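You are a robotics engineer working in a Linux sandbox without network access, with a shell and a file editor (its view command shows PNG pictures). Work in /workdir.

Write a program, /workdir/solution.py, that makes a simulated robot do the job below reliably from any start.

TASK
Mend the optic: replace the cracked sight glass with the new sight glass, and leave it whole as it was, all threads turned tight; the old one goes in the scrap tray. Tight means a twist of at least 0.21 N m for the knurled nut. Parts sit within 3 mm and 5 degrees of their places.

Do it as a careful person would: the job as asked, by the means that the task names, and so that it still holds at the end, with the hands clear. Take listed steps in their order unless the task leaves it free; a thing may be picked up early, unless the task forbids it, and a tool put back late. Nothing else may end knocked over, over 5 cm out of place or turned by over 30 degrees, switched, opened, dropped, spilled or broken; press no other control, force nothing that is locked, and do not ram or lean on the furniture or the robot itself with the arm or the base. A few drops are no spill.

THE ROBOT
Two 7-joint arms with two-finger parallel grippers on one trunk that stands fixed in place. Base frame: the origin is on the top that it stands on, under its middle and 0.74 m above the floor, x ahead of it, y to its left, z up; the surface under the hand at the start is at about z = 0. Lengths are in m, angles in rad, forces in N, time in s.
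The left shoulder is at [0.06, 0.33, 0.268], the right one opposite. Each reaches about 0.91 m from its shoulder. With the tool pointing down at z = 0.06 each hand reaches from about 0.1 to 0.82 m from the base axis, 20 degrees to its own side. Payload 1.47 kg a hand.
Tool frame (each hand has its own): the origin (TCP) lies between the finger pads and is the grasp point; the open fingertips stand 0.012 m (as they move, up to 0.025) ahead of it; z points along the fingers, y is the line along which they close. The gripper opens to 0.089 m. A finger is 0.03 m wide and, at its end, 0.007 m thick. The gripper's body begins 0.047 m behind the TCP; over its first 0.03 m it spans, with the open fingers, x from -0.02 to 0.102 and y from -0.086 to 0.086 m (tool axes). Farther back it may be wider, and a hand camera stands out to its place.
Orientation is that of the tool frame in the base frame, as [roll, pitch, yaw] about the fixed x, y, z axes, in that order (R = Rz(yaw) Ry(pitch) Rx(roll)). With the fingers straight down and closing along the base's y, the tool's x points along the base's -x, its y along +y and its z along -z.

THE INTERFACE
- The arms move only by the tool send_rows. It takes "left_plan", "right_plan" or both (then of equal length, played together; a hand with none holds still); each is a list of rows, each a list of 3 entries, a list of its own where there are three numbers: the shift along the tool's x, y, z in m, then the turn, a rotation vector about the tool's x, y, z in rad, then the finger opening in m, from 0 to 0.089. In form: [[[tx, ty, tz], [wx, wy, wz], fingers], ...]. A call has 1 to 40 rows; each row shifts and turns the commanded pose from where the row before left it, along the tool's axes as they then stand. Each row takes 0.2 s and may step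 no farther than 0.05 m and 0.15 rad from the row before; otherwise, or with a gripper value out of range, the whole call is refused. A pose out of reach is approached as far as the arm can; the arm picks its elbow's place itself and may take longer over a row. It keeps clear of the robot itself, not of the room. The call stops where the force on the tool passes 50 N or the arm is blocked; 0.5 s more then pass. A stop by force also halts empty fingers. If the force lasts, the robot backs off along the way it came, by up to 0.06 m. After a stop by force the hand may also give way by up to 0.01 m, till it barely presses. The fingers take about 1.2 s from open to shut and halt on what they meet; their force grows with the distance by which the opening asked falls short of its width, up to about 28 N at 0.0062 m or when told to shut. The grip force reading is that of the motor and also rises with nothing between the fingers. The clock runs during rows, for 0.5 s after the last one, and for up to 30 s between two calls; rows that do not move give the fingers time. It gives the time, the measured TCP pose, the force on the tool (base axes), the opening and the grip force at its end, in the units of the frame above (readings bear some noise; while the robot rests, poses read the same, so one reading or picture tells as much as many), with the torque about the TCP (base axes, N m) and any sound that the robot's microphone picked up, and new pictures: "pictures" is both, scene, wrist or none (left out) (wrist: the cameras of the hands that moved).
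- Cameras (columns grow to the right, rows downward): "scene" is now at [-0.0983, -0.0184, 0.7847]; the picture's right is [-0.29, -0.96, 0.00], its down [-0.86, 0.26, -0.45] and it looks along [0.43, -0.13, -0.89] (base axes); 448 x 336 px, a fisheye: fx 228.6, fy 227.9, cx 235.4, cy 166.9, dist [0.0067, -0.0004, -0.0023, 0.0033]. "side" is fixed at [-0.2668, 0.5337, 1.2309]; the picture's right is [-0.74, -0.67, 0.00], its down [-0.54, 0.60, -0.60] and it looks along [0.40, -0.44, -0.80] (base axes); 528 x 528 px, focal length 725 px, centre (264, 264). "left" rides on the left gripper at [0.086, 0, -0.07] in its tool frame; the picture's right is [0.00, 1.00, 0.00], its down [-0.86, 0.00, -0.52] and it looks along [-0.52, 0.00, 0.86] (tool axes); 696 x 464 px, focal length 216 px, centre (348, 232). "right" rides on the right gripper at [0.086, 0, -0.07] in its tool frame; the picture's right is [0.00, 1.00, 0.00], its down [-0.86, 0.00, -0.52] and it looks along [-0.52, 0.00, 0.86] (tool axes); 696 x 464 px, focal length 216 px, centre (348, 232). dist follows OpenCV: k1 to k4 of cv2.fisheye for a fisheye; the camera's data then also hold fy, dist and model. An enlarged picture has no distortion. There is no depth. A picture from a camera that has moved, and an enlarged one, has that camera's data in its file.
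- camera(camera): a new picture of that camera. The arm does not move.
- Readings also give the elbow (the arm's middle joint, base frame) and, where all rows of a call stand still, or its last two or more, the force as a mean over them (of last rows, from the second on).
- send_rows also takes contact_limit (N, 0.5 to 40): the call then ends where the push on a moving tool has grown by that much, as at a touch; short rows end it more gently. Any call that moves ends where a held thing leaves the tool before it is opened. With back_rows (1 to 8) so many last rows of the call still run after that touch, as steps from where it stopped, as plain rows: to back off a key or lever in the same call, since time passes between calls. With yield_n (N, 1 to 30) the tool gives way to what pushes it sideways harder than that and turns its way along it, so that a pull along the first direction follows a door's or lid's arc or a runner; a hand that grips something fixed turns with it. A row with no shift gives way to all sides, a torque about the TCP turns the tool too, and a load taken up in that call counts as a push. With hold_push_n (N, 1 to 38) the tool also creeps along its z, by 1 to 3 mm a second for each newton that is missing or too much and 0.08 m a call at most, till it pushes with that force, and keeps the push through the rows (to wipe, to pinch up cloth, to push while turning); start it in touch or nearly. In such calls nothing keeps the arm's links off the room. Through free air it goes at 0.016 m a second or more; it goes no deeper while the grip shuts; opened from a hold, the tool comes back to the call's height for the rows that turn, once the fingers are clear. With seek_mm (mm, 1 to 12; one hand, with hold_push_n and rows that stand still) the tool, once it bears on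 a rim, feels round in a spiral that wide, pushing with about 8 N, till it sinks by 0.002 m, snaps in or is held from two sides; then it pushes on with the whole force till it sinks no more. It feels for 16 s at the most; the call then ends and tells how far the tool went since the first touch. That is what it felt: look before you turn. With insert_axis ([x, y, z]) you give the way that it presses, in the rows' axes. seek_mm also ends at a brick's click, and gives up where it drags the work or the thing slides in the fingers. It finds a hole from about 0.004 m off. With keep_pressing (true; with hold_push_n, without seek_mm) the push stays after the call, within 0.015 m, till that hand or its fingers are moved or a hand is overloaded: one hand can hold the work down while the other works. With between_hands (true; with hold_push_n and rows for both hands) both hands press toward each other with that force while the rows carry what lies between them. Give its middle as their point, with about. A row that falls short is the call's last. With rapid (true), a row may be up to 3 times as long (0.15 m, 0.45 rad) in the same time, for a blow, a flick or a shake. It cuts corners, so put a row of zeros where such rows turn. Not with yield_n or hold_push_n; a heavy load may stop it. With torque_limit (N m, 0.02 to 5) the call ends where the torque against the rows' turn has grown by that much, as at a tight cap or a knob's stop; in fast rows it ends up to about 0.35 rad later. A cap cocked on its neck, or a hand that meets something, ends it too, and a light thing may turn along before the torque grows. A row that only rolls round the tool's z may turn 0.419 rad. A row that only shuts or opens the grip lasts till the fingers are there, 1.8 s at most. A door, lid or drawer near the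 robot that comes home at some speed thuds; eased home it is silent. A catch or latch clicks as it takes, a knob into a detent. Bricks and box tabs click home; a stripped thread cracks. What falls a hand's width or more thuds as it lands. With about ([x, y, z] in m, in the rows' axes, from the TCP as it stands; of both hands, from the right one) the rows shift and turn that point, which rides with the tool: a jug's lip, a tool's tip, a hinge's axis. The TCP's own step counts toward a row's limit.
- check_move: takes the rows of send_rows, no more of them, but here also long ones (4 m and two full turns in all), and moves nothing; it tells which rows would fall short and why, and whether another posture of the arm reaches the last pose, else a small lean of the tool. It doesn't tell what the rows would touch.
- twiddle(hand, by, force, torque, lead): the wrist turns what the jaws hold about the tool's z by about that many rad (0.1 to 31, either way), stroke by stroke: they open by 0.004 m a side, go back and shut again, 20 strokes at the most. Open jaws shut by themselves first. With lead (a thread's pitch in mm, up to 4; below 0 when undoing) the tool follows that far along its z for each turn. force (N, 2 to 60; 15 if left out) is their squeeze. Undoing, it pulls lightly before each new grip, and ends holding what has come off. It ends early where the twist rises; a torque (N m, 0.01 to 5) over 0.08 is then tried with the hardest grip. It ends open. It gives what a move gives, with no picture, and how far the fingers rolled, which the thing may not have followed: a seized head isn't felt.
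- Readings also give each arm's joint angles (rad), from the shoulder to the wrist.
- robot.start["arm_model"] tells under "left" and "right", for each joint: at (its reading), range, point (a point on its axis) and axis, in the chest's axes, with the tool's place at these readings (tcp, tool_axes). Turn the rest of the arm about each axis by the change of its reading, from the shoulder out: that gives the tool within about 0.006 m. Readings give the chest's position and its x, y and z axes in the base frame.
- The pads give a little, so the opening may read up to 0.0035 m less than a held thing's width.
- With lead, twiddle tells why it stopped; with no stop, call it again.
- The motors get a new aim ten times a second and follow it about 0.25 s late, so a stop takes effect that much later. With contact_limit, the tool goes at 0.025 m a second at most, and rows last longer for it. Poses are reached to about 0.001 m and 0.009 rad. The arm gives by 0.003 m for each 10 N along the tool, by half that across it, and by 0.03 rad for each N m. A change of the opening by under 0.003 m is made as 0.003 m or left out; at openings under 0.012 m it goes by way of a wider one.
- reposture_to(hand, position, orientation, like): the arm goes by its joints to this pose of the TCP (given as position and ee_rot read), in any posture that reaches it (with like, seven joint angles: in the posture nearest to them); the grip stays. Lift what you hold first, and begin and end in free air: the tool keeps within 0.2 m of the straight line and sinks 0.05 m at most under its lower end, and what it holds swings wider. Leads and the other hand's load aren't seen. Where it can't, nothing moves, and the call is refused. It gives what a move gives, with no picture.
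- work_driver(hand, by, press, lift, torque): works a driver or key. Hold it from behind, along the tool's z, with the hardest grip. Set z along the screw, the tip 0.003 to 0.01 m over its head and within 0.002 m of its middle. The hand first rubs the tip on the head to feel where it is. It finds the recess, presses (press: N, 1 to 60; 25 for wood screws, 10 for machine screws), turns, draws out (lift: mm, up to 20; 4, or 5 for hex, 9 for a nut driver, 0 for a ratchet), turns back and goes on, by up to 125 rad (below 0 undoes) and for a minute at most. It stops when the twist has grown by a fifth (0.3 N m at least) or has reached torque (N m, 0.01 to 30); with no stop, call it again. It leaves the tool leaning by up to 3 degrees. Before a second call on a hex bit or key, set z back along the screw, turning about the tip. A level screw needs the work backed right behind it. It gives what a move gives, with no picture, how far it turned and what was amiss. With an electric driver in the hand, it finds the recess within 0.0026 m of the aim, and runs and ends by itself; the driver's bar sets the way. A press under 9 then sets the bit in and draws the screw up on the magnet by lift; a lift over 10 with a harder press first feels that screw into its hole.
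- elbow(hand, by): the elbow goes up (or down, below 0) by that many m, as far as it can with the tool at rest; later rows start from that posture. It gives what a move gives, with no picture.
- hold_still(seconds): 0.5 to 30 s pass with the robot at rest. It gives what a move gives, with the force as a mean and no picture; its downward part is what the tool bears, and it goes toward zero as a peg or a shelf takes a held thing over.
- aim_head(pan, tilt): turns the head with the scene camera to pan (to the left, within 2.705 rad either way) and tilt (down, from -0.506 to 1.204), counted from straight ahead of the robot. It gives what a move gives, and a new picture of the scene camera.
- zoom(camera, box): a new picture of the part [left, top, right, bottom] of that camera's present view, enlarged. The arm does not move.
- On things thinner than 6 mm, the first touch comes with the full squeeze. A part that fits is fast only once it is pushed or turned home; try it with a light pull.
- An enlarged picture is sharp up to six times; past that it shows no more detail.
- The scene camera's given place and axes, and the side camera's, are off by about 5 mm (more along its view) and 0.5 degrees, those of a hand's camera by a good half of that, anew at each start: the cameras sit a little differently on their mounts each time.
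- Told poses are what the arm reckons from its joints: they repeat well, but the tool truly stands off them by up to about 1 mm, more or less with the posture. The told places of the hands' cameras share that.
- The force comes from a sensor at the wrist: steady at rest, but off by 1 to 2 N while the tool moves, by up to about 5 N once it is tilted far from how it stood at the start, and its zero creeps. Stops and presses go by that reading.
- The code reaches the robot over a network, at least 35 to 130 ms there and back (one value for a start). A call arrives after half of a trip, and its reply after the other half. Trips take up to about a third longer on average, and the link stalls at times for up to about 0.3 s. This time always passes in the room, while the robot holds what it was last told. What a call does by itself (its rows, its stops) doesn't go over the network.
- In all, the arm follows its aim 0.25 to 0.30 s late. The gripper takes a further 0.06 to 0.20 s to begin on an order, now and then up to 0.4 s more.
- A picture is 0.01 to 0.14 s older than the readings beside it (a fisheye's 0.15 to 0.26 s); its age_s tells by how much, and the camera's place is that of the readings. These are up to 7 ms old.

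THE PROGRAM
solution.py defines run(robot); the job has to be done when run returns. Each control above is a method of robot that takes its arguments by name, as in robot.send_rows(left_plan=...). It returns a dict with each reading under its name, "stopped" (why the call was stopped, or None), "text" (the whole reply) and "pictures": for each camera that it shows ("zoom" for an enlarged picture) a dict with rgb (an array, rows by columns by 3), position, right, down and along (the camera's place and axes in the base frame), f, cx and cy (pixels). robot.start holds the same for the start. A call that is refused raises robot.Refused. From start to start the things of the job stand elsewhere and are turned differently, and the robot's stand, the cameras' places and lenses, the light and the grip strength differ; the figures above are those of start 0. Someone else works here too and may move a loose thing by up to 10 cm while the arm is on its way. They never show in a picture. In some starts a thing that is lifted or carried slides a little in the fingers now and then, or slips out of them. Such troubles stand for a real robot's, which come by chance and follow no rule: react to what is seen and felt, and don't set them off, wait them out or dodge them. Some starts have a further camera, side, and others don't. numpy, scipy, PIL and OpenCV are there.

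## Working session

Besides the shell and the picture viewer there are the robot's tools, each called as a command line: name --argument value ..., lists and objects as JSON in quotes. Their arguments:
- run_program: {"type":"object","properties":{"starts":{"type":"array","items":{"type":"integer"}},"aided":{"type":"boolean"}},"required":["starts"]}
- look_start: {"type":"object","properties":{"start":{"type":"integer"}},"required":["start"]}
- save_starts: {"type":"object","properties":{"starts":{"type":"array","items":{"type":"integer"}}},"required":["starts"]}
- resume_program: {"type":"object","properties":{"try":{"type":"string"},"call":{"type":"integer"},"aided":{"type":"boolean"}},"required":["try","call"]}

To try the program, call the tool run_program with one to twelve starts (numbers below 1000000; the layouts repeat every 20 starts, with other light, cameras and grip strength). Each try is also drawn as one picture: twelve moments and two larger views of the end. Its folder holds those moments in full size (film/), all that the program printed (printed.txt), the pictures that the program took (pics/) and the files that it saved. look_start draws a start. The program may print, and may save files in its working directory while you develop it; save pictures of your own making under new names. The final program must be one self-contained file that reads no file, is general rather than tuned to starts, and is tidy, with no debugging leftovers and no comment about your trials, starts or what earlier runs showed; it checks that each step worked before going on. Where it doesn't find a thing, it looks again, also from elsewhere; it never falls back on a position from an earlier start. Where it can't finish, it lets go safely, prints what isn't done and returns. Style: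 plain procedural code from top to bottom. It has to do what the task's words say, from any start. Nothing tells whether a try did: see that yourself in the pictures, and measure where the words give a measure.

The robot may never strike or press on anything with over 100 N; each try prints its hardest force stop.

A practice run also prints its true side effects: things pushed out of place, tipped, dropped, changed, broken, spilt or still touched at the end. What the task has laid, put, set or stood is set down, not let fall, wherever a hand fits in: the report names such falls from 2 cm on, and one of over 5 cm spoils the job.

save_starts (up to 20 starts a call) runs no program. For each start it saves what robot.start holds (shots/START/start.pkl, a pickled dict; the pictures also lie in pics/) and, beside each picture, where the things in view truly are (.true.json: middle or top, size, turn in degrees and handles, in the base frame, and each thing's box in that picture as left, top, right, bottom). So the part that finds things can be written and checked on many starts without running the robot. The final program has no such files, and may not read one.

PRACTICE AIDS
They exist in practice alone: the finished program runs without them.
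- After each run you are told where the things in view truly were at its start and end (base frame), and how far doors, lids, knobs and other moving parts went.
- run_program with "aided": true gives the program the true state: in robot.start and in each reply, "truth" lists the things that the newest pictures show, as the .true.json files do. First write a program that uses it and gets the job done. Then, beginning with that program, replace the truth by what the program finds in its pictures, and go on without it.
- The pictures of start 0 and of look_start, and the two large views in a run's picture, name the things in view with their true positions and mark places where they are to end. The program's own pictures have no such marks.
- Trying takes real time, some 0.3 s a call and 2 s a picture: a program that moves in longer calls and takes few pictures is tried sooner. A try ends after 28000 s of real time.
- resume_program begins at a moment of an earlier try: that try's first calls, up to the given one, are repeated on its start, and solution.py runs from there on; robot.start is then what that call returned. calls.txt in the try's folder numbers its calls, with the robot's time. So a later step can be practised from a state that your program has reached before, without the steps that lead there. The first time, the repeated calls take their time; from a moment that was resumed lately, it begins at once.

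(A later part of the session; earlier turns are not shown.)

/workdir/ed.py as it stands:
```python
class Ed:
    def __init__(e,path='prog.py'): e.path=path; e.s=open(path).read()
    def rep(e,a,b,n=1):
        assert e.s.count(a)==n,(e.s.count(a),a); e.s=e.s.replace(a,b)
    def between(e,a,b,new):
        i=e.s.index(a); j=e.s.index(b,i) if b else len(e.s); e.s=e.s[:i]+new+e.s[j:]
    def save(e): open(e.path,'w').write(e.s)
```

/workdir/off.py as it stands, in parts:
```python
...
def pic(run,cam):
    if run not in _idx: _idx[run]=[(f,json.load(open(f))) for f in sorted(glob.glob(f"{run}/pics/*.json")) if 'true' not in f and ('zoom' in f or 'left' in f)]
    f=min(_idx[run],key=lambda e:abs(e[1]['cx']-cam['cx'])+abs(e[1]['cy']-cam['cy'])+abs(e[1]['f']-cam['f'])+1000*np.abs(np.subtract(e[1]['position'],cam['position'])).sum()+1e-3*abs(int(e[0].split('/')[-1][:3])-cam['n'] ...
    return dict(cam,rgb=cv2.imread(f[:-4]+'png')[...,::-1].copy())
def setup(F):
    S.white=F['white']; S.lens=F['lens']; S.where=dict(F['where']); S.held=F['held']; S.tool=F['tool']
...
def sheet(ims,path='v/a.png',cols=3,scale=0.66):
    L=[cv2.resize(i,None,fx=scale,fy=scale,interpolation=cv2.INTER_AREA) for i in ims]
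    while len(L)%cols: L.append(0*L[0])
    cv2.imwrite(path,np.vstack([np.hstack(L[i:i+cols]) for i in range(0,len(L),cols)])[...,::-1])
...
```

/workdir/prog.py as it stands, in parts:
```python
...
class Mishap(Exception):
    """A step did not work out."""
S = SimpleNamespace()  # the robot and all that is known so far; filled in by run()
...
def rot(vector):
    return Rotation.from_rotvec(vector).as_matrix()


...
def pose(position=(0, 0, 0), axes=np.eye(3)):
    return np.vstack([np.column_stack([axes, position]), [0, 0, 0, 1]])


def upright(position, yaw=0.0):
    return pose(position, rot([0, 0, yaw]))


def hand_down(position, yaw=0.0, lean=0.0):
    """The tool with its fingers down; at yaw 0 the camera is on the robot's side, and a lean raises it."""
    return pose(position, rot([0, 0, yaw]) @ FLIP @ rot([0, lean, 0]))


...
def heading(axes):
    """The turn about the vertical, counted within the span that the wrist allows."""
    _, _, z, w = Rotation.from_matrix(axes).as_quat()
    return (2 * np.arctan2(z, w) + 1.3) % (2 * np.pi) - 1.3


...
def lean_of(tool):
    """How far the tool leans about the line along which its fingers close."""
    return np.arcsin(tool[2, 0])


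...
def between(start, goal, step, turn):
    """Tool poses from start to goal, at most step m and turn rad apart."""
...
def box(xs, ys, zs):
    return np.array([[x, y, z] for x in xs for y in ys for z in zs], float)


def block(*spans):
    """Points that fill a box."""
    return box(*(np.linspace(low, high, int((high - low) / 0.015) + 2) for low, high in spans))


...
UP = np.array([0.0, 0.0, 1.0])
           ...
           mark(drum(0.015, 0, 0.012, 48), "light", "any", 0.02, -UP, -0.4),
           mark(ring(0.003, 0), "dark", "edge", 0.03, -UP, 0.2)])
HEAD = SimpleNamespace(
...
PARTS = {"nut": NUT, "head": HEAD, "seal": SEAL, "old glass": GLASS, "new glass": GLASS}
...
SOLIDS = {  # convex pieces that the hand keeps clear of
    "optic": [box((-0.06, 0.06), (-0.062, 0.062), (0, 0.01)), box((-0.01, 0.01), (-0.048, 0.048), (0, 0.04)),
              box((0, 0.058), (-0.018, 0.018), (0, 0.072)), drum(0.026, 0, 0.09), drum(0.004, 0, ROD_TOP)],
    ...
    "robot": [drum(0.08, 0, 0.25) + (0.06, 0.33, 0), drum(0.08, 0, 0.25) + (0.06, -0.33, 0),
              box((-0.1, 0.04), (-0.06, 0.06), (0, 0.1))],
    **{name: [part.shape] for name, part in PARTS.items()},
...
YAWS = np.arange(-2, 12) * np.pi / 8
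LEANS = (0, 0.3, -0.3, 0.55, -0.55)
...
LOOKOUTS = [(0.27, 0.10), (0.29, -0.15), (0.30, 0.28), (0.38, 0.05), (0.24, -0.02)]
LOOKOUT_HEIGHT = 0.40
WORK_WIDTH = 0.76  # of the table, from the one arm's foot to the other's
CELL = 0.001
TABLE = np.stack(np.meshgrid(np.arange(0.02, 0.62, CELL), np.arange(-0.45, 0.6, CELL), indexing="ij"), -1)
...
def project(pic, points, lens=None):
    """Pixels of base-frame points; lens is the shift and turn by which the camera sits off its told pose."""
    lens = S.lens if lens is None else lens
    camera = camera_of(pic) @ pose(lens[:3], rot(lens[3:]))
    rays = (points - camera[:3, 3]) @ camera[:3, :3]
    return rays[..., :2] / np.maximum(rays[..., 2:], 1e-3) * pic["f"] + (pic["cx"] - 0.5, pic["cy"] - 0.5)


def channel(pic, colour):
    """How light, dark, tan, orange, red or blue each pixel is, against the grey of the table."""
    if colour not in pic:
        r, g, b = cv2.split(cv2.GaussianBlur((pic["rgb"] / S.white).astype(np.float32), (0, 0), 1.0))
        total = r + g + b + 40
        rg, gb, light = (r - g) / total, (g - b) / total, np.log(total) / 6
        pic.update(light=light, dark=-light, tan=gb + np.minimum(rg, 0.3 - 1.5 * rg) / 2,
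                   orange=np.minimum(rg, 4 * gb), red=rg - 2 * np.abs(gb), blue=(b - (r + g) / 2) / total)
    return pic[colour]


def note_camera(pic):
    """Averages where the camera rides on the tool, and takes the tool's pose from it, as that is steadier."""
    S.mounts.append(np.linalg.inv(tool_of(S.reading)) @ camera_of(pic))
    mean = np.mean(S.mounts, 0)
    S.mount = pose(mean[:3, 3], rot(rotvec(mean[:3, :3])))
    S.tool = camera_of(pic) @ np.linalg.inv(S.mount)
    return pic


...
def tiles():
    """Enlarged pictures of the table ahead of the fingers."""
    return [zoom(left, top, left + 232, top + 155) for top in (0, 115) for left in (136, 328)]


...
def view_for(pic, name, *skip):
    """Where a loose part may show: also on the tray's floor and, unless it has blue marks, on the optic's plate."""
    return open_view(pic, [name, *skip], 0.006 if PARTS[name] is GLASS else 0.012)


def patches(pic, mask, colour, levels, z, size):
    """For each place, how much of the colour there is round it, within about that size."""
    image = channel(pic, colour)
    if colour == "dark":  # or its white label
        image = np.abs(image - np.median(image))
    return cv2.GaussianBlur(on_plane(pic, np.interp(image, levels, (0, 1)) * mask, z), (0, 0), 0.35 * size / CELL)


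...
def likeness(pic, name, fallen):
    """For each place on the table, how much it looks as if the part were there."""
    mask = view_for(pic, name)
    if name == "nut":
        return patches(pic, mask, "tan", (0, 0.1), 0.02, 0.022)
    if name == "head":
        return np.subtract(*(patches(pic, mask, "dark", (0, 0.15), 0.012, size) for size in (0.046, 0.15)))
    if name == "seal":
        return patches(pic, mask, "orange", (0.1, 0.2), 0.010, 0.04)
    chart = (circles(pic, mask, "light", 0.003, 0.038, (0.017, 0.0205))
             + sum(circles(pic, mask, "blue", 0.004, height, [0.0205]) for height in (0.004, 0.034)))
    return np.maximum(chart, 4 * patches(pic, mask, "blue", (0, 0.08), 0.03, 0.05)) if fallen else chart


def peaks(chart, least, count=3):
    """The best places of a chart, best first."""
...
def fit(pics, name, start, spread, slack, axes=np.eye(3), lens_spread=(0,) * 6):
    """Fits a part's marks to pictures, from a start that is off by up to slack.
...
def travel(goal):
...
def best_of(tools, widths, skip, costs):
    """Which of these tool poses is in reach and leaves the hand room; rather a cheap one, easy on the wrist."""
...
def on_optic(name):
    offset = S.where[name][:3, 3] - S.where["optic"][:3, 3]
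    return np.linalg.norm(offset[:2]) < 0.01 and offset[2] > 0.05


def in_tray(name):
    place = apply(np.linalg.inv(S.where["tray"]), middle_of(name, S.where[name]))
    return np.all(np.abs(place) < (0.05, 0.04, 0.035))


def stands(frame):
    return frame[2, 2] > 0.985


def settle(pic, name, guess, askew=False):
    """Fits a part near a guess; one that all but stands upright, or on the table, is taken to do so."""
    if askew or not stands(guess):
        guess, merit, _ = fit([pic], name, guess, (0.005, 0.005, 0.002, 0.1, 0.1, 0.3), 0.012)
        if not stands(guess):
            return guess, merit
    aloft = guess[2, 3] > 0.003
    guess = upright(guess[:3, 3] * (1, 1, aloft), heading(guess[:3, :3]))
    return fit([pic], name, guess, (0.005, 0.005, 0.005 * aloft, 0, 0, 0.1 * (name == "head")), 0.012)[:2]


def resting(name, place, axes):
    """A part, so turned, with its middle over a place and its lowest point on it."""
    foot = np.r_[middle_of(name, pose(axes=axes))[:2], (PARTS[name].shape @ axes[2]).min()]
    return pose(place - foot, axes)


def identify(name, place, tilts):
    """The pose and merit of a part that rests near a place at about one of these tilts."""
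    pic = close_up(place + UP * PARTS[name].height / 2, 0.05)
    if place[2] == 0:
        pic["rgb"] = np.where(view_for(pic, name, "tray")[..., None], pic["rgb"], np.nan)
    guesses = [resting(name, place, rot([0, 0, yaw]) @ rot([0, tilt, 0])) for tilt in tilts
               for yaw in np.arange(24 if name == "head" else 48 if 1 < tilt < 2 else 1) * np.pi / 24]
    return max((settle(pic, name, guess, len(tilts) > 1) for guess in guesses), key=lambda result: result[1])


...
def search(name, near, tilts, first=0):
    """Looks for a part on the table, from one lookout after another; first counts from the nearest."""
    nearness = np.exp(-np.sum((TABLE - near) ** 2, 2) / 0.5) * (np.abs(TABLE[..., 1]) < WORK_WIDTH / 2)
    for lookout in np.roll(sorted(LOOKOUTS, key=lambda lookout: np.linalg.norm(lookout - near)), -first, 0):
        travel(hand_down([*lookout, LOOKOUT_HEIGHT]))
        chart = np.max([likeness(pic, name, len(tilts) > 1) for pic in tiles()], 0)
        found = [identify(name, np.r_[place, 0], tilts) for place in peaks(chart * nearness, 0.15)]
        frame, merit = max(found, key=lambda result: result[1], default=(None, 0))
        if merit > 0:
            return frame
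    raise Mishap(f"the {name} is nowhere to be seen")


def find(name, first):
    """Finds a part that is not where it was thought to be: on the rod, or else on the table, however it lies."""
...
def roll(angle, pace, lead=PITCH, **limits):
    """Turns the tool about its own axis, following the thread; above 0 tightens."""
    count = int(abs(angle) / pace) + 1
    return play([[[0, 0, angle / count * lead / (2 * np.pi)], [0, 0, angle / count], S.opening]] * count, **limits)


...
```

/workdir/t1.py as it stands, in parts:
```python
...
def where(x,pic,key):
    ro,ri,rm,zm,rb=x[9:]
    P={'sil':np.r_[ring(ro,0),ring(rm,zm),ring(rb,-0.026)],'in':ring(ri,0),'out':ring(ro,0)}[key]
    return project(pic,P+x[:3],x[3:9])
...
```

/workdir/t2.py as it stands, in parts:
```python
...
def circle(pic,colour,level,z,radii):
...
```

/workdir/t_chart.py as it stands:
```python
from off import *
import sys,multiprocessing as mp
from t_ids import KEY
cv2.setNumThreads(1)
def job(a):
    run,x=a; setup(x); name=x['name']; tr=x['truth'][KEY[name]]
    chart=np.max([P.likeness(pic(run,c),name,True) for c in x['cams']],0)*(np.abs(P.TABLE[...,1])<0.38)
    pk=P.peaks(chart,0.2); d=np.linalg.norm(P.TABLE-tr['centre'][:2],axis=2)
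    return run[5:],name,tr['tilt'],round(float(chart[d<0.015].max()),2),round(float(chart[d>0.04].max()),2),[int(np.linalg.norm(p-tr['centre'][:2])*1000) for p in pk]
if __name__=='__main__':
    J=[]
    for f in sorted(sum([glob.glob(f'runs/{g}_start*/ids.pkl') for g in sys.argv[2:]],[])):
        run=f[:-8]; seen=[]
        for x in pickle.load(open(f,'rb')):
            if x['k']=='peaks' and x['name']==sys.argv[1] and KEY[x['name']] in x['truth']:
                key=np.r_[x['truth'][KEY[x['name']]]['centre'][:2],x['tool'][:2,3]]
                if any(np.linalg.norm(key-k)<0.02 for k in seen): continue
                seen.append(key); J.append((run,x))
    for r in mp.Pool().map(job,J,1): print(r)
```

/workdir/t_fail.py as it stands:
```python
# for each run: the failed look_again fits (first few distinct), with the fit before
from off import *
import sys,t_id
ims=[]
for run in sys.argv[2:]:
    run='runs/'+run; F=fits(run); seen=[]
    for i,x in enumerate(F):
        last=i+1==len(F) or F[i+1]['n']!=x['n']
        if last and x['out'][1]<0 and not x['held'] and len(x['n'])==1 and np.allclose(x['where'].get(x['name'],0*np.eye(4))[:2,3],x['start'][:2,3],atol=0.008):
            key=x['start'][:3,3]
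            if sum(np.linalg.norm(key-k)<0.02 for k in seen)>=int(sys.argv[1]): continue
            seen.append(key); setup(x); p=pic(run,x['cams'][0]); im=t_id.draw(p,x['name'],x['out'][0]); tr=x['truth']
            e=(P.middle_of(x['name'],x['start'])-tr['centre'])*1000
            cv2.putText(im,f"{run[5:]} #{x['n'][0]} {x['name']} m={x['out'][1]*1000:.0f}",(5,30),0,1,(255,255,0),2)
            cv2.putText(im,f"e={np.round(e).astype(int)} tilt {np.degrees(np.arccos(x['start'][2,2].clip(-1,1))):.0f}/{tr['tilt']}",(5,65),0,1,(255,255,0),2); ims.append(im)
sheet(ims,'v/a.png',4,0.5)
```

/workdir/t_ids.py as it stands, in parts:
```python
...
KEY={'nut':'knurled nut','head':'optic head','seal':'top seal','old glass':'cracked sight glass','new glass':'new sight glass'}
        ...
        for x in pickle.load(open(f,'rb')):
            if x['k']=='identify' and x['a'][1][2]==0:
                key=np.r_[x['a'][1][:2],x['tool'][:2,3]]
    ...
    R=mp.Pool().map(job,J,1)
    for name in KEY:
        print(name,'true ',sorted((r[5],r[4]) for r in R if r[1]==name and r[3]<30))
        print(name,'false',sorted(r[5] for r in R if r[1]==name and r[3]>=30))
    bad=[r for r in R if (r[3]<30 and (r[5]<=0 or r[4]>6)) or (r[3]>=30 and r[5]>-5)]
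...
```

View /workdir/v/a.png

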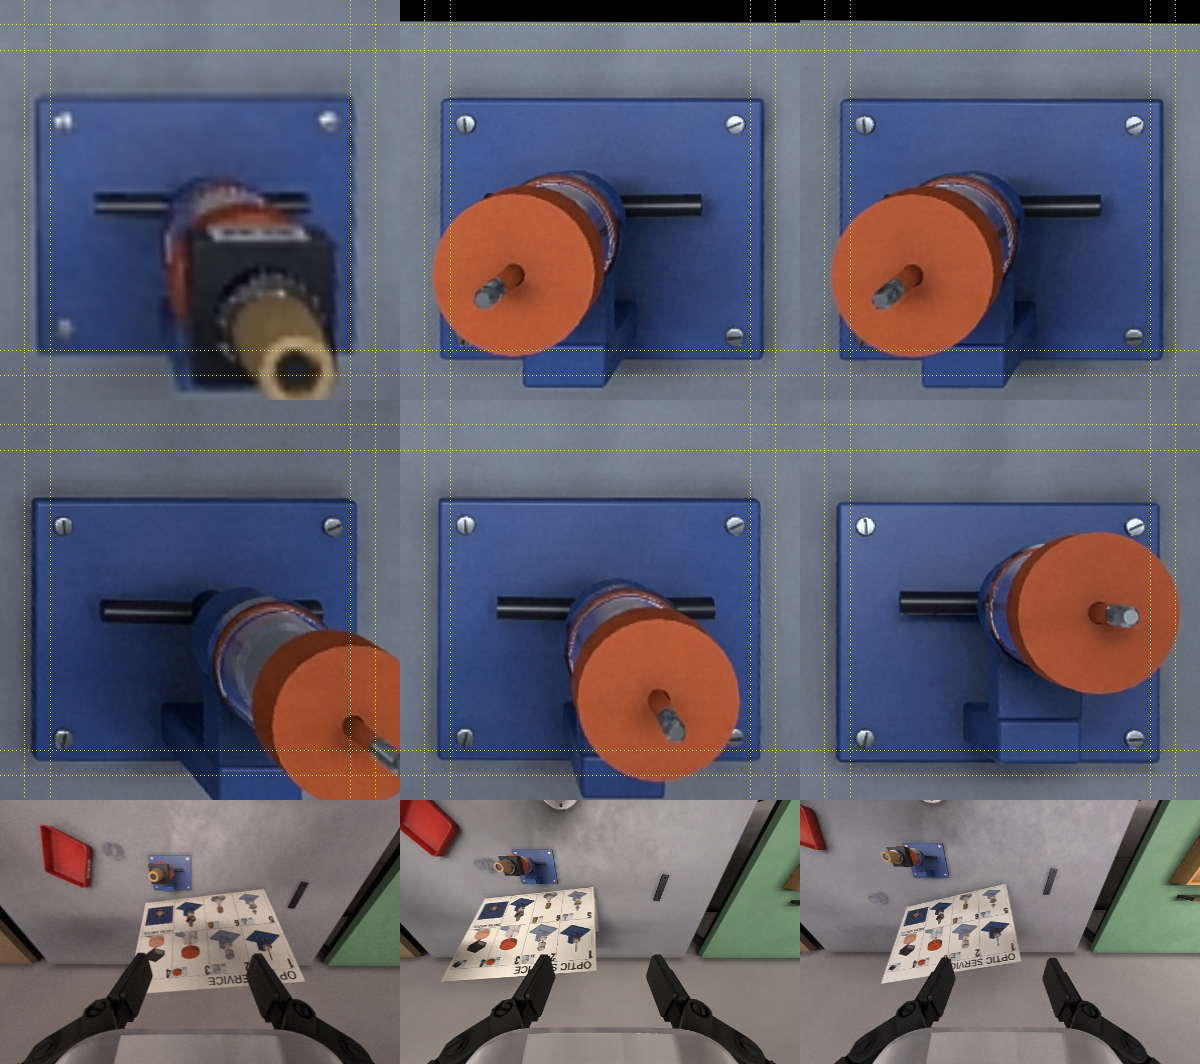

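```bash
cd /workdir && python - <<'E'
from ed import Ed
e=Ed()
e.rep('box((-0.06, 0.06), (-0.062, 0.062), (0, 0.01))','box((-0.043, 0.066), (-0.067, 0.067), (0, 0.01))')
e.rep('box((-0.1, 0.04), (-0.06, 0.06), (0, 0.1))','box((-0.1, 0.06), (-0.05, 0.05), (0, 0.1))')
e.rep('''WORK_WIDTH = 0.76  # of the table, from the one arm's foot to the other's
''','''SEARCH_RADIUS = 0.55  # round the optic, short of the table's edges
''')
e.rep('''    nearness = np.exp(-np.sum((TABLE - near) ** 2, 2) / 0.5) * (np.abs(TABLE[..., 1]) < WORK_WIDTH / 2)
''','''    nearness = np.exp(-np.sum((TABLE - near) ** 2, 2) / 0.5)
    nearness[np.linalg.norm(TABLE - S.where["optic"][:2, 3], axis=2) > SEARCH_RADIUS] = 0
''')
e.between('def channel(','def note_camera','''def channel(pic, colour):
    """How light, black, white, tan, orange, red or blue each pixel is, against the grey of the table."""
    if colour not in pic:
        rgb = cv2.GaussianBlur((pic["rgb"] / S.white).astype(np.float32), (0, 0), 1.0)
        r, g, b = cv2.split(rgb)
        total = r + g + b + 40
        rg, gb = (r - g) / total, (g - b) / total
        pic.update(light=np.log(total) / 6, black=-np.log(rgb.max(2) + 13) / 6, white=np.log(rgb.min(2) + 13) / 6,
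                   tan=gb + np.minimum(rg, 0.3 - 1.5 * rg) / 2, orange=np.minimum(rg, 4 * gb),
                   red=rg - 2 * np.abs(gb), blue=(b - (r + g) / 2) / total)
    return pic[colour]


''')
e.rep('"dark", "edge"','"black", "edge"',4)
e.rep('''    if colour == "dark":  # or its white label
        image = np.abs(image - np.median(image))
''','''    if colour in ("black", "white"):
        image = image - np.median(image)
''')
e.rep('''        return np.subtract(*(patches(pic, mask, "dark", (0, 0.15), 0.012, size) for size in (0.046, 0.15)))
''','''        body, shade = (patches(pic, mask, "black", (0, 0.15), 0.012, size) for size in (0.04, 0.15))
        return body - shade + patches(pic, mask, "white", (0.04, 0.08), 0.042, 0.04)
''')
e.between('def settle(','def resting','''def settle(pic, name, guess, askew=False, slack=0.012):
    """Fits a part near a guess; one that all but stands upright, or on the table, is taken to do so."""
    if askew or not stands(guess):
        guess, merit, _ = fit([pic], name, guess, (0.005, 0.005, 0.002, 0.1, 0.1, 0.3), slack)
        if not stands(guess):
            return guess, merit
    aloft = guess[2, 3] > 0.003
    guess = upright(guess[:3, 3] * (1, 1, aloft), heading(guess[:3, :3]))
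    return fit([pic], name, guess, (0.005, 0.005, 0.005 * aloft, 0, 0, 0.1 * (name == "head")), slack)[:2]


''')
e.rep('''    return max((settle(pic, name, guess, len(tilts) > 1) for guess in guesses), key=lambda result: result[1])
''','''    return max((settle(pic, name, guess, len(tilts) > 1, 0.022) for guess in guesses), key=lambda result: result[1])
''')
e.save()
e=Ed('t_ids.py')
e.rep("if x['k']=='identify' and x['a'][1][2]==0:","if x['k']=='identify' and x['a'][1][2]==0 and x['name'] in NAMES:")
e.rep("    J=[]\n","    J=[]; NAMES=sys.argv.pop(1).split(',')\n")
e.rep("for name in KEY:","for name in NAMES:")
e.rep("r[3]<30","r[3]<35",2); e.rep("r[3]>=30","r[3]>=35",2)
e.save()
e=Ed('t_chart.py'); e.rep("(np.abs(P.TABLE[...,1])<0.38)","(np.linalg.norm(P.TABLE-S.where['optic'][:2,3],axis=2)<0.55)"); e.rep("P.peaks(chart,0.2)","P.peaks(chart,0.15)"); e.save()
E
grep -n '"dark"' prog.py; python t_chart.py head 027 028 029 030
```

```text
('028_start84', 'head', 0, 0.65, 0.25, [2, 22, 25])
('028_start89', 'head', 0, 0.39, 0.25, [5, 359, 336])
('028_start89', 'head', 0, 0.2, 0.21, [126, 16, 94])
('028_start89', 'head', 0, 0.54, 0.22, [3, 26, 23])
('028_start89', 'head', 0, 0.64, 0.25, [2, 25, 27])
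('028_start89', 'head', 0, 0.48, 0.25, [8, 255, 25])
('028_start89', 'head', 0, 0.48, 0.23, [7, 22, 191])
('028_start89', 'head', 0, 0.43, 0.21, [8, 23, 190])
('028_start89', 'head', 0, 0.21, 0.4, [367, 343, 361])
('028_start89', 'head', 0, 0.5, 0.53, [621, 8, 620])
('029_start85', 'head', 0, 0.68, 0.23, [3, 22, 28])
('029_start87', 'head', 90, 0.49, 0.23, [9, 17, 301])
('029_start87', 'head', 90, 0.45, 0.42, [5, 446, 27])
('029_start87', 'head', 90, 0.47, 0.2, [7, 27, 21])
('029_start87', 'head', 90, 0.32, 0.18, [5, 162, 26])
('029_start87', 'head', 90, 0.57, 0.35, [7, 275, 31])
('029_start90', 'head', 0, 0.66, 0.5, [1, 305, 286])
('030_start87', 'head', 180, 0.0, 0.22, [190, 202, 177])
('030_start87', 'head', 180, 0.12, 0.18, [28, 235])
('030_start87', 'head', 180, 0.0, 0.21, [352, 233, 311])
('030_start87', 'head', 180, 0.41, 0.42, [638, 16, 23])
('030_start87', 'head', 180, 0.0, 0.34, [442, 453, 463])
('030_start91', 'head', 0, 0.17, 0.33, [436, 90, 15])
('030_start91', 'head', 0, 0.15, 0.17, [24, 179])
('030_start91', 'head', 0, 0.14, 0.22, [86])
('030_start91', 'head', 0, 0.27, 0.22, [18, 423, 11])
('030_start91', 'head', 0, 0.45, 0.5, [581, 9, 575])
('030_start94', 'head', 0, 0.65, 0.29, [0, 24, 25])
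('030_start95', 'head', 0, 0.64, 0.56, [2, 322, 323])
('030_start96', 'head', 180, 0.46, 0.53, [345, 247, 3])
('030_start96', 'head', 180, 0.48, 0.55, [252, 10, 15])
('030_start96', 'head', 180, 0.33, 0.21, [22, 23, 30])
('030_start96', 'head', 180, 0.57, 0.59, [654, 16, 16])
('030_start96', 'head', 180, 0.0, 0.53, [790, 767, 588])
```

```bash
cd /workdir && cat > t_miss.py <<'E'
from off import *
import sys,t_id
from t_ids import KEY
ims=[]; name=sys.argv[1]
for run in sys.argv[2:]:
    run='runs/'+run; seen=[]
    for x in pickle.load(open(f'{run}/ids.pkl','rb')):
        if x['k']=='peaks' and x['name']==name:
            setup(x); tr=np.array(x['truth'][KEY[name]]['centre']); key=np.r_[tr[:2],x['tool'][:2,3]]
            if any(np.linalg.norm(key-k)<0.02 for k in seen): continue
            seen.append(key)
            c=max(x['cams'],key=lambda c:min(*P.project(c,tr),*((696,464)-P.project(c,tr)))); uv=P.project(c,tr)
            p=pic(run,c); m=P.view_for(p,name); im=p['rgb'].copy(); im[m==0]=im[m==0]//2+(0,60,0)
            cv2.circle(im,tuple(int(v) for v in uv),50,(255,255,0),1); ims.append(im)
sheet(ims,'v/a.png',4,0.5)
E
python t_miss.py head 030_start91 030_start87 030_start96
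```

```text
(no output)
```

View /workdir/v/a.png

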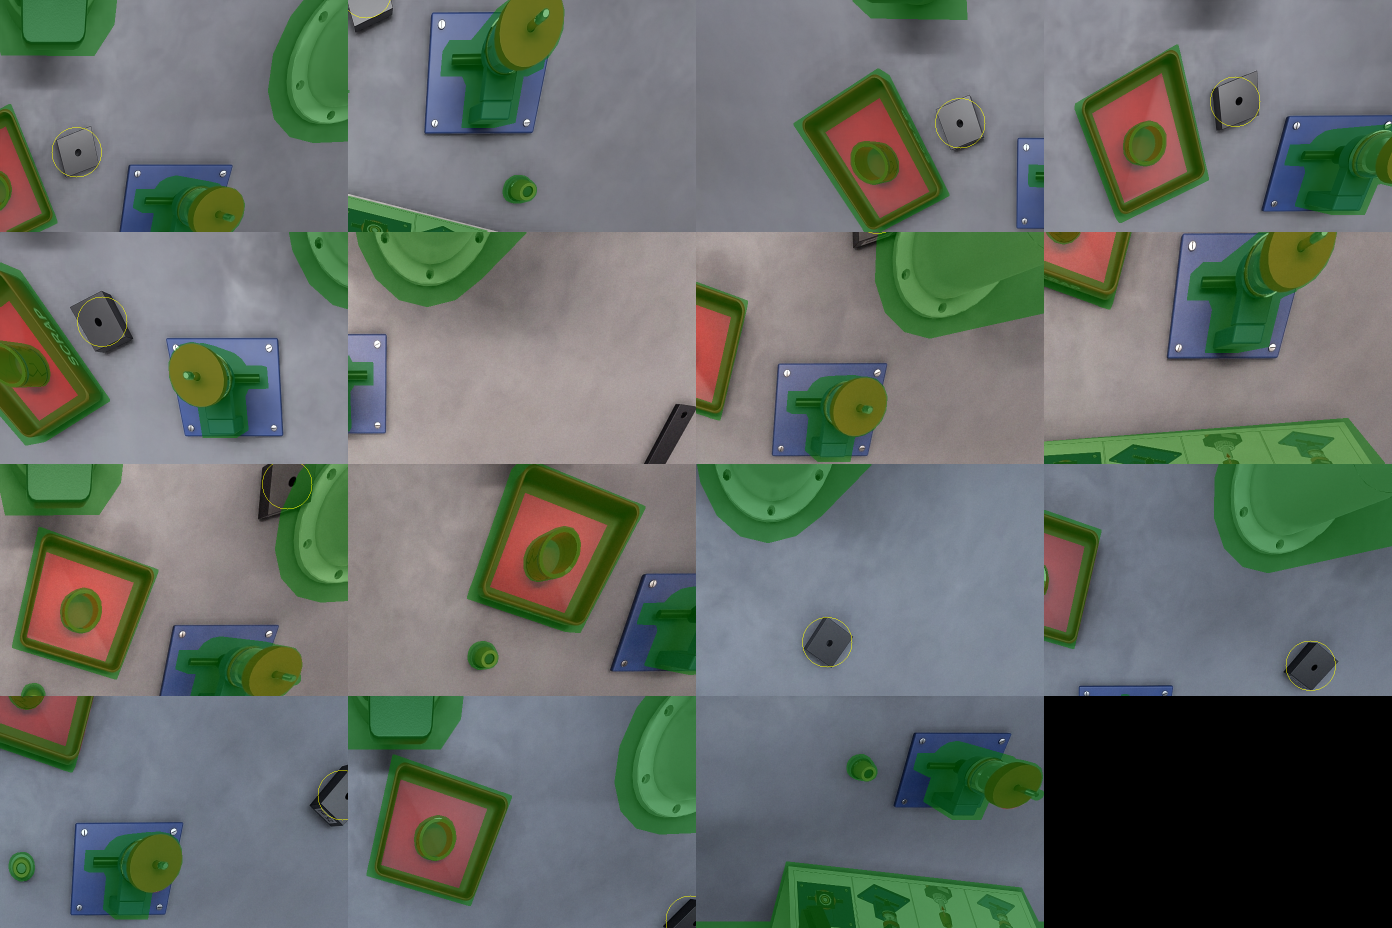

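```bash
cd /workdir && python - <<'E'
from ed import Ed
e=Ed()
e.between('''    if name == "head":
        body, shade''','''    if name == "seal":
        return patches''','''    if name == "head":  # its top may mirror the light, and it may lie label up
        bore, top, body, shade = (patches(pic, mask, "black", (0, 0.15), 0.016, size)
                                  for size in (0.007, 0.02, 0.04, 0.15))
        return np.maximum(bore - top, 0) + body - shade + patches(pic, mask, "white", (0.04, 0.08), 0.042, 0.04)
''')
e.between('def search(','def find(','''def hover_over(name, place):
    """Brings the hand as low over a place as there is room for."""
    views = [hand_down(place + UP * height, yaw) @ pose(axes=rot([0, lean, 0]))
             for height in (0.11, 0.15, 0.2) for yaw in YAWS[::2] for lean in LEANS[:3]]
    travel(views[best_of(views, S.opening, [name], np.array([view[2, 3] + abs(lean_of(view)) for view in views]))])


def search(name, near, tilts, first=0):
    """Looks for a part on the table, from one lookout after another; first counts from the nearest."""
    nearness = np.exp(-np.sum((TABLE - near) ** 2, 2) / 0.5)
    nearness[np.linalg.norm(TABLE - S.where["optic"][:2, 3], axis=2) > SEARCH_RADIUS] = 0
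    for lookout in np.roll(sorted(LOOKOUTS, key=lambda lookout: np.linalg.norm(lookout - near)), -first, 0):
        travel(hand_down([*lookout, LOOKOUT_HEIGHT]))
        chart = np.max([likeness(pic, name, len(tilts) > 1) for pic in tiles()], 0)
        best, best_merit = None, 0
        for place in peaks(chart * nearness, 0.15):
            if len(tilts) > 1:
                with suppress(Mishap):
                    hover_over(name, np.r_[place, 0])
            frame, merit = identify(name, np.r_[place, 0], tilts)
            if merit > best_merit:
                best, best_merit = frame, merit
            if merit > CONVINCING:
                break
        if best is not None:
            return best
    raise Mishap(f"the {name} is nowhere to be seen")


''')
e.rep('from itertools','from contextlib import suppress\nfrom itertools')
e.rep('''ROD_TOP = 0.152
''','''CONVINCING = 0.03  # the merit of a fit that leaves no doubt
ROD_TOP = 0.152
''')
e.rep('''    frame, merit = settle(pic, name, S.where[name])
    if merit < 0:
        raise''','''    frame, merit = settle(pic, name, S.where[name])
    if merit < 0 and not on_optic(name):
        frame, merit = settle(pic, name, S.where[name], askew=True)
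    if merit < 0:
        raise''')
e.rep('''                  block((0.035, 0.113), (-0.018, 0.018), (-0.1, -0.065))])
''','''                  block((0.035, 0.113), (-0.018, 0.018), (-0.1, -0.065)),
                  np.linspace((0.03, 0, -0.015), (0.08, 0, -0.065), 6)])  # the last is the camera's line of sight
''')
e.rep('''    skip = PARTS if on_optic(name) else [name]
''','''    costs += S.dice.random(len(costs)) * 0.005 * S.attempt  # after a setback, another one gets its turn
    skip = PARTS if on_optic(name) else [name]
''')
e.rep('''    for attempt in range(14):
        try:
            if attempt:''','''    for S.attempt in range(14):
        try:
            if S.attempt:''')
e.rep('find(name, attempt // 2)','find(name, S.attempt // 2)')
e.rep('in_tray(name) and attempt > 4','in_tray(name) and S.attempt > 4')
e.rep('''S.robot, S.white, S.lens, S.mounts, S.label = robot, None, np.zeros(6), [], None
''','''S.robot, S.white, S.lens, S.mounts, S.label = robot, None, np.zeros(6), [], None
    S.dice = np.random.default_rng(0)
''')
e.save()
E
python t_chart.py head 029 030
```

```text
('029_start85', 'head', 0, 0.68, 0.37, [4, 21, 24])
('029_start87', 'head', 90, 0.74, 0.32, [6, 24, 18])
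('029_start87', 'head', 90, 0.77, 0.64, [10, 19, 459])
('029_start87', 'head', 90, 0.77, 0.51, [14, 16, 65])
('029_start87', 'head', 90, 0.57, 0.59, [416, 15, 24])
('029_start87', 'head', 90, 0.77, 0.51, [6, 33, 22])
('029_start90', 'head', 0, 0.67, 0.65, [1, 297, 309])
('030_start87', 'head', 180, 0.0, 0.33, [231, 201, 209])
('030_start87', 'head', 180, 0.1, 0.48, [31, 251, 613])
('030_start87', 'head', 180, 0.0, 0.53, [231, 232, 302])
('030_start87', 'head', 180, 0.58, 0.64, [29, 652, 32])
('030_start87', 'head', 180, 0.0, 0.46, [222, 200, 164])
('030_start91', 'head', 0, 0.6, 0.63, [444, 429, 1])
('030_start91', 'head', 0, 0.14, 0.5, [28, 27, 177])
('030_start91', 'head', 0, 0.61, 0.38, [0, 25, 27])
('030_start91', 'head', 0, 0.64, 0.37, [1, 27, 28])
('030_start91', 'head', 0, 0.68, 0.66, [1, 570, 568])
('030_start94', 'head', 0, 0.65, 0.62, [1, 329, 23])
('030_start95', 'head', 0, 0.66, 0.64, [3, 331, 356])
('030_start96', 'head', 180, 0.68, 0.65, [0, 234, 329])
('030_start96', 'head', 180, 0.68, 0.68, [1, 239, 27])
('030_start96', 'head', 180, 0.39, 0.39, [25, 33, 27])
('030_start96', 'head', 180, 0.64, 0.68, [654, 29, 657])
('030_start96', 'head', 180, 0.0, 0.63, [791, 793, 769])
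```

```bash
cd /workdir && python - <<'E'
from ed import Ed
e=Ed()
e.rep("2, 2) / 0.5)","2, 2) / 0.25)")
e.rep("places[-1], axis=2) > 0.025)","places[-1], axis=2) > 0.035)")
e.rep("hand_down(place + UP * height, yaw) @ pose(axes=rot([0, lean, 0]))\n","hand_down(place + UP * height, yaw, lean)\n")
e.save()
E
```

```text
(no output)
```

run_program --starts '[81,87,91,94,96,97,98,99]' --aided true

```text
start 81: the program ran to its end; ended at 1392 s after 800 calls; force stops 0; side effects: none; picture: runs/031_start81/film.png
truly, at the start (base frame, m): new sight glass middle [0.357, 0.032, 0.019], turned -107.0 degrees; top seal middle [0.255, 0.12, 0.116], turned -90.0 degrees; optic head middle [0.255, 0.12, 0.132], turned -90.0 degrees; knurled nut middle [0.255, 0.12, 0.16], turned -90.0 degrees; cork middle [0.255, 0.12, 0.168], turned -90.0 degrees; cracked sight glass middle [0.255, 0.12, 0.095], turned -90.0 degrees; optic scrap top [0.284, -0.099, 0.004], turned -94.0 degrees; leaflet middle [0.517, 0.065, 0.133], turned -87.0 degrees; scrap tray middle [0.284, -0.099, 0.015], turned -94.0 degrees
truly, at the end (base frame, m): new sight glass middle [0.254, 0.12, 0.095], turned -93.0 degrees; top seal middle [0.18, -0.011, 0.007], turned -134.0 degrees; optic head middle [0.33, 0.25, 0.009], turned -90.0 degrees; knurled nut middle [0.15, 0.059, 0.019], turned 159.0 degrees; cork middle [0.15, 0.059, 0.027], turned 159.0 degrees; cracked sight glass middle [0.37, 0.019, 0.019], turned 173.0 degrees; optic scrap top [0.284, -0.1, 0.004], turned -93.0 degrees; leaflet middle [0.517, 0.065, 0.133], turned -87.0 degrees; scrap tray middle [0.284, -0.1, 0.015], turned -93.0 degrees
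test drop old glass 0.204
Setback: the old glass slipped out of the fingers.
test drop new glass 0.154
Setback: the new glass slipped out of the fingers.
Setback: the hand has no room there.
Setback: the new glass is being moved.
Setback: the new glass is being moved.
Setback: the new glass is not where it was.
Setback: the hand has no room there.
Setback: the fingers did not close on the new glass.
Setback: the hand has no room there.
Setback: the arm did not get where it was sent.
Setback: the arm did not get where it was sent.
Setback: the arm did not get where it was sent.
Setback: the arm did not get where it was sent.
Setback: the arm did not get where it was sent.
Stopped, as the new glass could not be moved. Still to do: fit the new glass, fit the seal, fit the head, screw on the nut
calls 800 t 1391.9

start 87: the program ran to its end; ended at 783 s after 568 calls; force stops 0; side effects: none; picture: runs/031_start87/film.png
truly, at the start (base frame, m): new sight glass middle [0.289, 0.053, 0.019], turned -28.0 degrees; top seal middle [0.205, 0.22, 0.116], turned -90.0 degrees; optic head middle [0.205, 0.22, 0.132], turned -90.0 degrees; knurled nut middle [0.205, 0.22, 0.16], turned -90.0 degrees; cork middle [0.205, 0.22, 0.168], turned -90.0 degrees; cracked sight glass middle [0.205, 0.22, 0.095], turned -90.0 degrees; optic scrap top [0.149, 0.038, 0.004], turned 75.0 degrees; leaflet middle [0.447, 0.189, 0.133], turned -87.0 degrees; clamp bar middle [0.285, 0.66, 0.004], turned -97.0 degrees
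truly, at the end (base frame, m): new sight glass middle [0.205, 0.22, 0.095], turned -33.0 degrees; top seal middle [0.205, 0.22, 0.116], turned 168.0 degrees; optic head middle [0.205, 0.22, 0.132], turned -90.0 degrees; knurled nut middle [0.205, 0.22, 0.16], turned -128.0 degrees; cork middle [0.205, 0.22, 0.168], turned -128.0 degrees; cracked sight glass middle [0.149, 0.036, 0.023], turned -135.0 degrees; optic scrap top [0.148, 0.038, 0.004], turned 75.0 degrees; leaflet middle [0.447, 0.189, 0.133], turned -87.0 degrees; scrap tray middle [0.148, 0.038, 0.015], turned 75.0 degrees
test drop seal 0.192
Setback: the seal slipped out of the fingers.
test drop head 0.193
Setback: the head slipped out of the fingers.
The new glass is in, the nut is tight and the old glass is in the tray.
calls 568 t 783.3

start 91: the program ran to its end; ended at 3351 s after 1505 calls; force stops 0; side effects: none; picture: runs/031_start91/film.png
truly, at the start (base frame, m): new sight glass middle [0.289, 0.081, 0.019], turned 73.0 degrees; top seal middle [0.205, 0.17, 0.116], turned -90.0 degrees; optic head middle [0.205, 0.17, 0.132], turned -90.0 degrees; knurled nut middle [0.205, 0.17, 0.16], turned -90.0 degrees; cork middle [0.205, 0.17, 0.168], turned -90.0 degrees; cracked sight glass middle [0.205, 0.17, 0.095], turned -90.0 degrees; optic scrap top [0.189, -0.063, 0.004], turned -154.0 degrees; clamp bar middle [0.285, 0.61, 0.004], turned -97.0 degrees; leaflet middle [0.473, 0.176, 0.133], turned -103.0 degrees
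truly, at the end (base frame, m): new sight glass middle [0.249, 0.096, 0.025], turned -1.0 degrees; top seal middle [0.34, 0.309, 0.007], turned -68.0 degrees; optic head middle [0.14, 0.04, 0.009], turned 135.0 degrees; knurled nut middle [0.329, 0.229, 0.019], turned 136.0 degrees; cork middle [0.329, 0.229, 0.027], turned 136.0 degrees; cracked sight glass middle [0.191, -0.064, 0.023], turned 177.0 degrees; optic scrap top [0.189, -0.063, 0.004], turned -154.0 degrees; scrap tray middle [0.189, -0.063, 0.015], turned -154.0 degrees; leaflet middle [0.473, 0.176, 0.133], turned -103.0 degrees
test drop head 0.191
Setback: the head slipped out of the fingers.
Setback: the head slipped out of the fingers.
Setback: the head is not where it was.
test drop old glass 0.204
Setback: the old glass slipped out of the fingers.
test drop new glass 0.203
Setback: the new glass slipped out of the fingers.
Setback: the new glass is nowhere to be seen.
Setback: the new glass is not where it was.
Setback: the hand has no room there.
Setback: the new glass is not where it was.
Setback: the new glass is not where it was.
Setback: the hand has no room there.
Setback: the new glass is nowhere to be seen.
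Setback: the hand has no room there.
Setback: the new glass is not where it was.
Setback: the new glass is not where it was.
Setback: the hand has no room there.
Setback: the new glass is nowhere to be seen.
Setback: the new glass is nowhere to be seen.
Stopped, as the new glass could not be moved. Still to do: fit the new glass, fit the seal, fit the head, screw on the nut
calls 1505 t 3350.9

start 94: the program ran to its end; ended at 1165 s after 777 calls; force stops 0; side effects: none; picture: runs/031_start94/film.png
truly, at the start (base frame, m): new sight glass middle [0.393, 0.049, 0.019], turned -165.0 degrees; top seal middle [0.255, 0.27, 0.116], turned -90.0 degrees; optic head middle [0.255, 0.27, 0.132], turned -90.0 degrees; knurled nut middle [0.255, 0.27, 0.16], turned -90.0 degrees; cork middle [0.255, 0.27, 0.168], turned -90.0 degrees; cracked sight glass middle [0.255, 0.27, 0.095], turned -90.0 degrees; optic scrap top [0.167, -0.101, 0.004], turned -109.0 degrees; leaflet middle [0.481, 0.361, 0.133], turned -77.0 degrees
truly, at the end (base frame, m): new sight glass middle [0.255, 0.27, 0.095], turned -143.0 degrees; top seal middle [0.255, 0.27, 0.116], turned -89.0 degrees; optic head middle [0.255, 0.27, 0.132], turned -90.0 degrees; knurled nut middle [0.255, 0.27, 0.16], turned 144.0 degrees; cork middle [0.255, 0.27, 0.168], turned 144.0 degrees; cracked sight glass middle [0.17, -0.103, 0.023], turned -87.0 degrees; optic scrap top [0.167, -0.101, 0.004], turned -109.0 degrees; leaflet middle [0.481, 0.361, 0.133], turned -77.0 degrees
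test drop head 0.193
Setback: the head slipped out of the fingers.
test drop old glass 0.114
Setback: the old glass slipped out of the fingers.
Setback: the head does not go down to its seat.
test drop nut 0.038
Setback: the nut slipped out of the fingers.
The new glass is in, the nut is tight and the old glass is in the tray.
calls 777 t 1164.8

start 96: the program ran to its end; ended at 889 s after 624 calls; force stops 0; side effects: none; picture: runs/031_start96/film.png
truly, at the start (base frame, m): new sight glass middle [0.429, 0.161, 0.019], turned 28.0 degrees; top seal middle [0.305, 0.17, 0.116], turned -90.0 degrees; optic head middle [0.305, 0.17, 0.132], turned -90.0 degrees; knurled nut middle [0.305, 0.17, 0.16], turned -90.0 degrees; cork middle [0.305, 0.17, 0.168], turned -90.0 degrees; cracked sight glass middle [0.305, 0.17, 0.095], turned -90.0 degrees; optic scrap top [0.144, 0.051, 0.004], turned -105.0 degrees; leaflet middle [0.595, 0.152, 0.133], turned -97.0 degrees; clamp bar middle [0.385, 0.61, 0.004], turned -97.0 degrees
truly, at the end (base frame, m): new sight glass middle [0.305, 0.17, 0.095], turned 5.0 degrees; top seal middle [0.305, 0.17, 0.116], turned -91.0 degrees; optic head middle [0.305, 0.171, 0.132], turned -90.0 degrees; knurled nut middle [0.305, 0.17, 0.16], turned -78.0 degrees; cork middle [0.305, 0.17, 0.168], turned -78.0 degrees; cracked sight glass middle [0.145, 0.049, 0.023], turned -135.0 degrees; optic scrap top [0.144, 0.051, 0.004], turned -105.0 degrees; leaflet middle [0.595, 0.152, 0.133], turned -97.0 degrees; scrap tray middle [0.144, 0.051, 0.015], turned -105.0 degrees
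test drop seal 0.193
Setback: the seal slipped out of the fingers.
test drop head 0.194
Setback: the head slipped out of the fingers.
test drop nut 0.038
Setback: the nut slipped out of the fingers.
The new glass is in, the nut is tight and the old glass is in the tray.
calls 624 t 889.1

start 97: the program ran to its end; ended at 1017 s after 694 calls; force stops 0; side effects: none; picture: runs/031_start97/film.png
truly, at the start (base frame, m): new sight glass middle [0.397, 0.154, 0.019], turned 69.0 degrees; top seal middle [0.305, 0.22, 0.116], turned -90.0 degrees; optic head middle [0.305, 0.22, 0.132], turned -90.0 degrees; knurled nut middle [0.305, 0.22, 0.16], turned -90.0 degrees; cork middle [0.305, 0.22, 0.168], turned -90.0 degrees; cracked sight glass middle [0.305, 0.22, 0.095], turned -90.0 degrees; optic scrap top [0.267, -0.001, 0.004], turned -91.0 degrees; scrap tray middle [0.267, -0.001, 0.015], turned -91.0 degrees; leaflet middle [0.568, 0.141, 0.133], turned -82.0 degrees
truly, at the end (base frame, m): new sight glass middle [0.305, 0.22, 0.095], turned 69.0 degrees; top seal middle [0.305, 0.22, 0.116], turned 74.0 degrees; optic head middle [0.305, 0.22, 0.132], turned -90.0 degrees; knurled nut middle [0.305, 0.22, 0.16], turned 168.0 degrees; cork middle [0.305, 0.22, 0.168], turned 168.0 degrees; cracked sight glass middle [0.269, -0.002, 0.023], turned -90.0 degrees; optic scrap top [0.267, -0.001, 0.004], turned -91.0 degrees; leaflet middle [0.568, 0.141, 0.133], turned -82.0 degrees; scrap tray middle [0.267, -0.001, 0.015], turned -91.0 degrees
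test drop head 0.194
Setback: the head slipped out of the fingers.
test drop seal 0.192
Setback: the seal slipped out of the fingers.
Setback: the fingers met something on their way round the seal.
test drop seal 0.033
The new glass is in, the nut is tight and the old glass is in the tray.
calls 694 t 1017.4

start 98: the program ran to its end; ended at 1048 s after 674 calls; force stops 0; side effects: none; picture: runs/031_start98/film.png
truly, at the start (base frame, m): new sight glass middle [0.106, 0.075, 0.019], turned 106.0 degrees; top seal middle [0.205, 0.17, 0.116], turned -90.0 degrees; optic head middle [0.205, 0.17, 0.132], turned -90.0 degrees; knurled nut middle [0.205, 0.17, 0.16], turned -90.0 degrees; cork middle [0.205, 0.17, 0.168], turned -90.0 degrees; cracked sight glass middle [0.205, 0.17, 0.095], turned -90.0 degrees; optic scrap top [0.175, -0.182, 0.004], turned -61.0 degrees; leaflet middle [0.48, 0.206, 0.133], turned -79.0 degrees
truly, at the end (base frame, m): new sight glass middle [0.205, 0.17, 0.095], turned -73.0 degrees; top seal middle [0.205, 0.17, 0.116], turned -87.0 degrees; optic head middle [0.205, 0.17, 0.132], turned -90.0 degrees; knurled nut middle [0.205, 0.17, 0.16], turned 168.0 degrees; cork middle [0.205, 0.17, 0.168], turned 168.0 degrees; cracked sight glass middle [0.177, -0.182, 0.023], turned -90.0 degrees; optic scrap top [0.175, -0.182, 0.004], turned -61.0 degrees; leaflet middle [0.48, 0.206, 0.133], turned -79.0 degrees
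test drop nut 0.072
Setback: the nut slipped out of the fingers.
test drop head 0.194
Setback: the head slipped out of the fingers.
The new glass is in, the nut is tight and the old glass is in the tray.
calls 674 t 1048.1

start 99: the program ran to its end; ended at 657 s after 482 calls; force stops 1, the hardest at 50 N; side effects: none; picture: runs/031_start99/film.png
truly, at the start (base frame, m): new sight glass middle [0.232, -0.067, 0.019], turned -126.0 degrees; top seal middle [0.205, 0.07, 0.116], turned -90.0 degrees; optic head middle [0.205, 0.07, 0.132], turned -90.0 degrees; knurled nut middle [0.205, 0.07, 0.16], turned -90.0 degrees; cork middle [0.205, 0.07, 0.168], turned -90.0 degrees; cracked sight glass middle [0.205, 0.07, 0.095], turned -90.0 degrees; optic scrap top [0.239, -0.285, 0.004], turned -90.0 degrees; leaflet middle [0.447, -0.024, 0.133], turned -98.0 degrees
truly, at the end (base frame, m): new sight glass middle [0.206, 0.07, 0.095], turned -151.0 degrees; top seal middle [0.205, 0.07, 0.116], turned 1.0 degrees; optic head middle [0.205, 0.07, 0.132], turned -90.0 degrees; knurled nut middle [0.205, 0.07, 0.16], turned 146.0 degrees; cork middle [0.205, 0.07, 0.168], turned 146.0 degrees; cracked sight glass middle [0.242, -0.287, 0.023], turned -112.0 degrees; optic scrap top [0.239, -0.285, 0.004], turned -90.0 degrees; leaflet middle [0.447, -0.024, 0.133], turned -98.0 degrees
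test drop nut 0.18
Setback: the nut slipped out of the fingers.
test drop new glass 0.203
Setback: the new glass slipped out of the fingers.
test drop head 0.034
The new glass is in, the nut is tight and the old glass is in the tray.
calls 482 t 657.1
```

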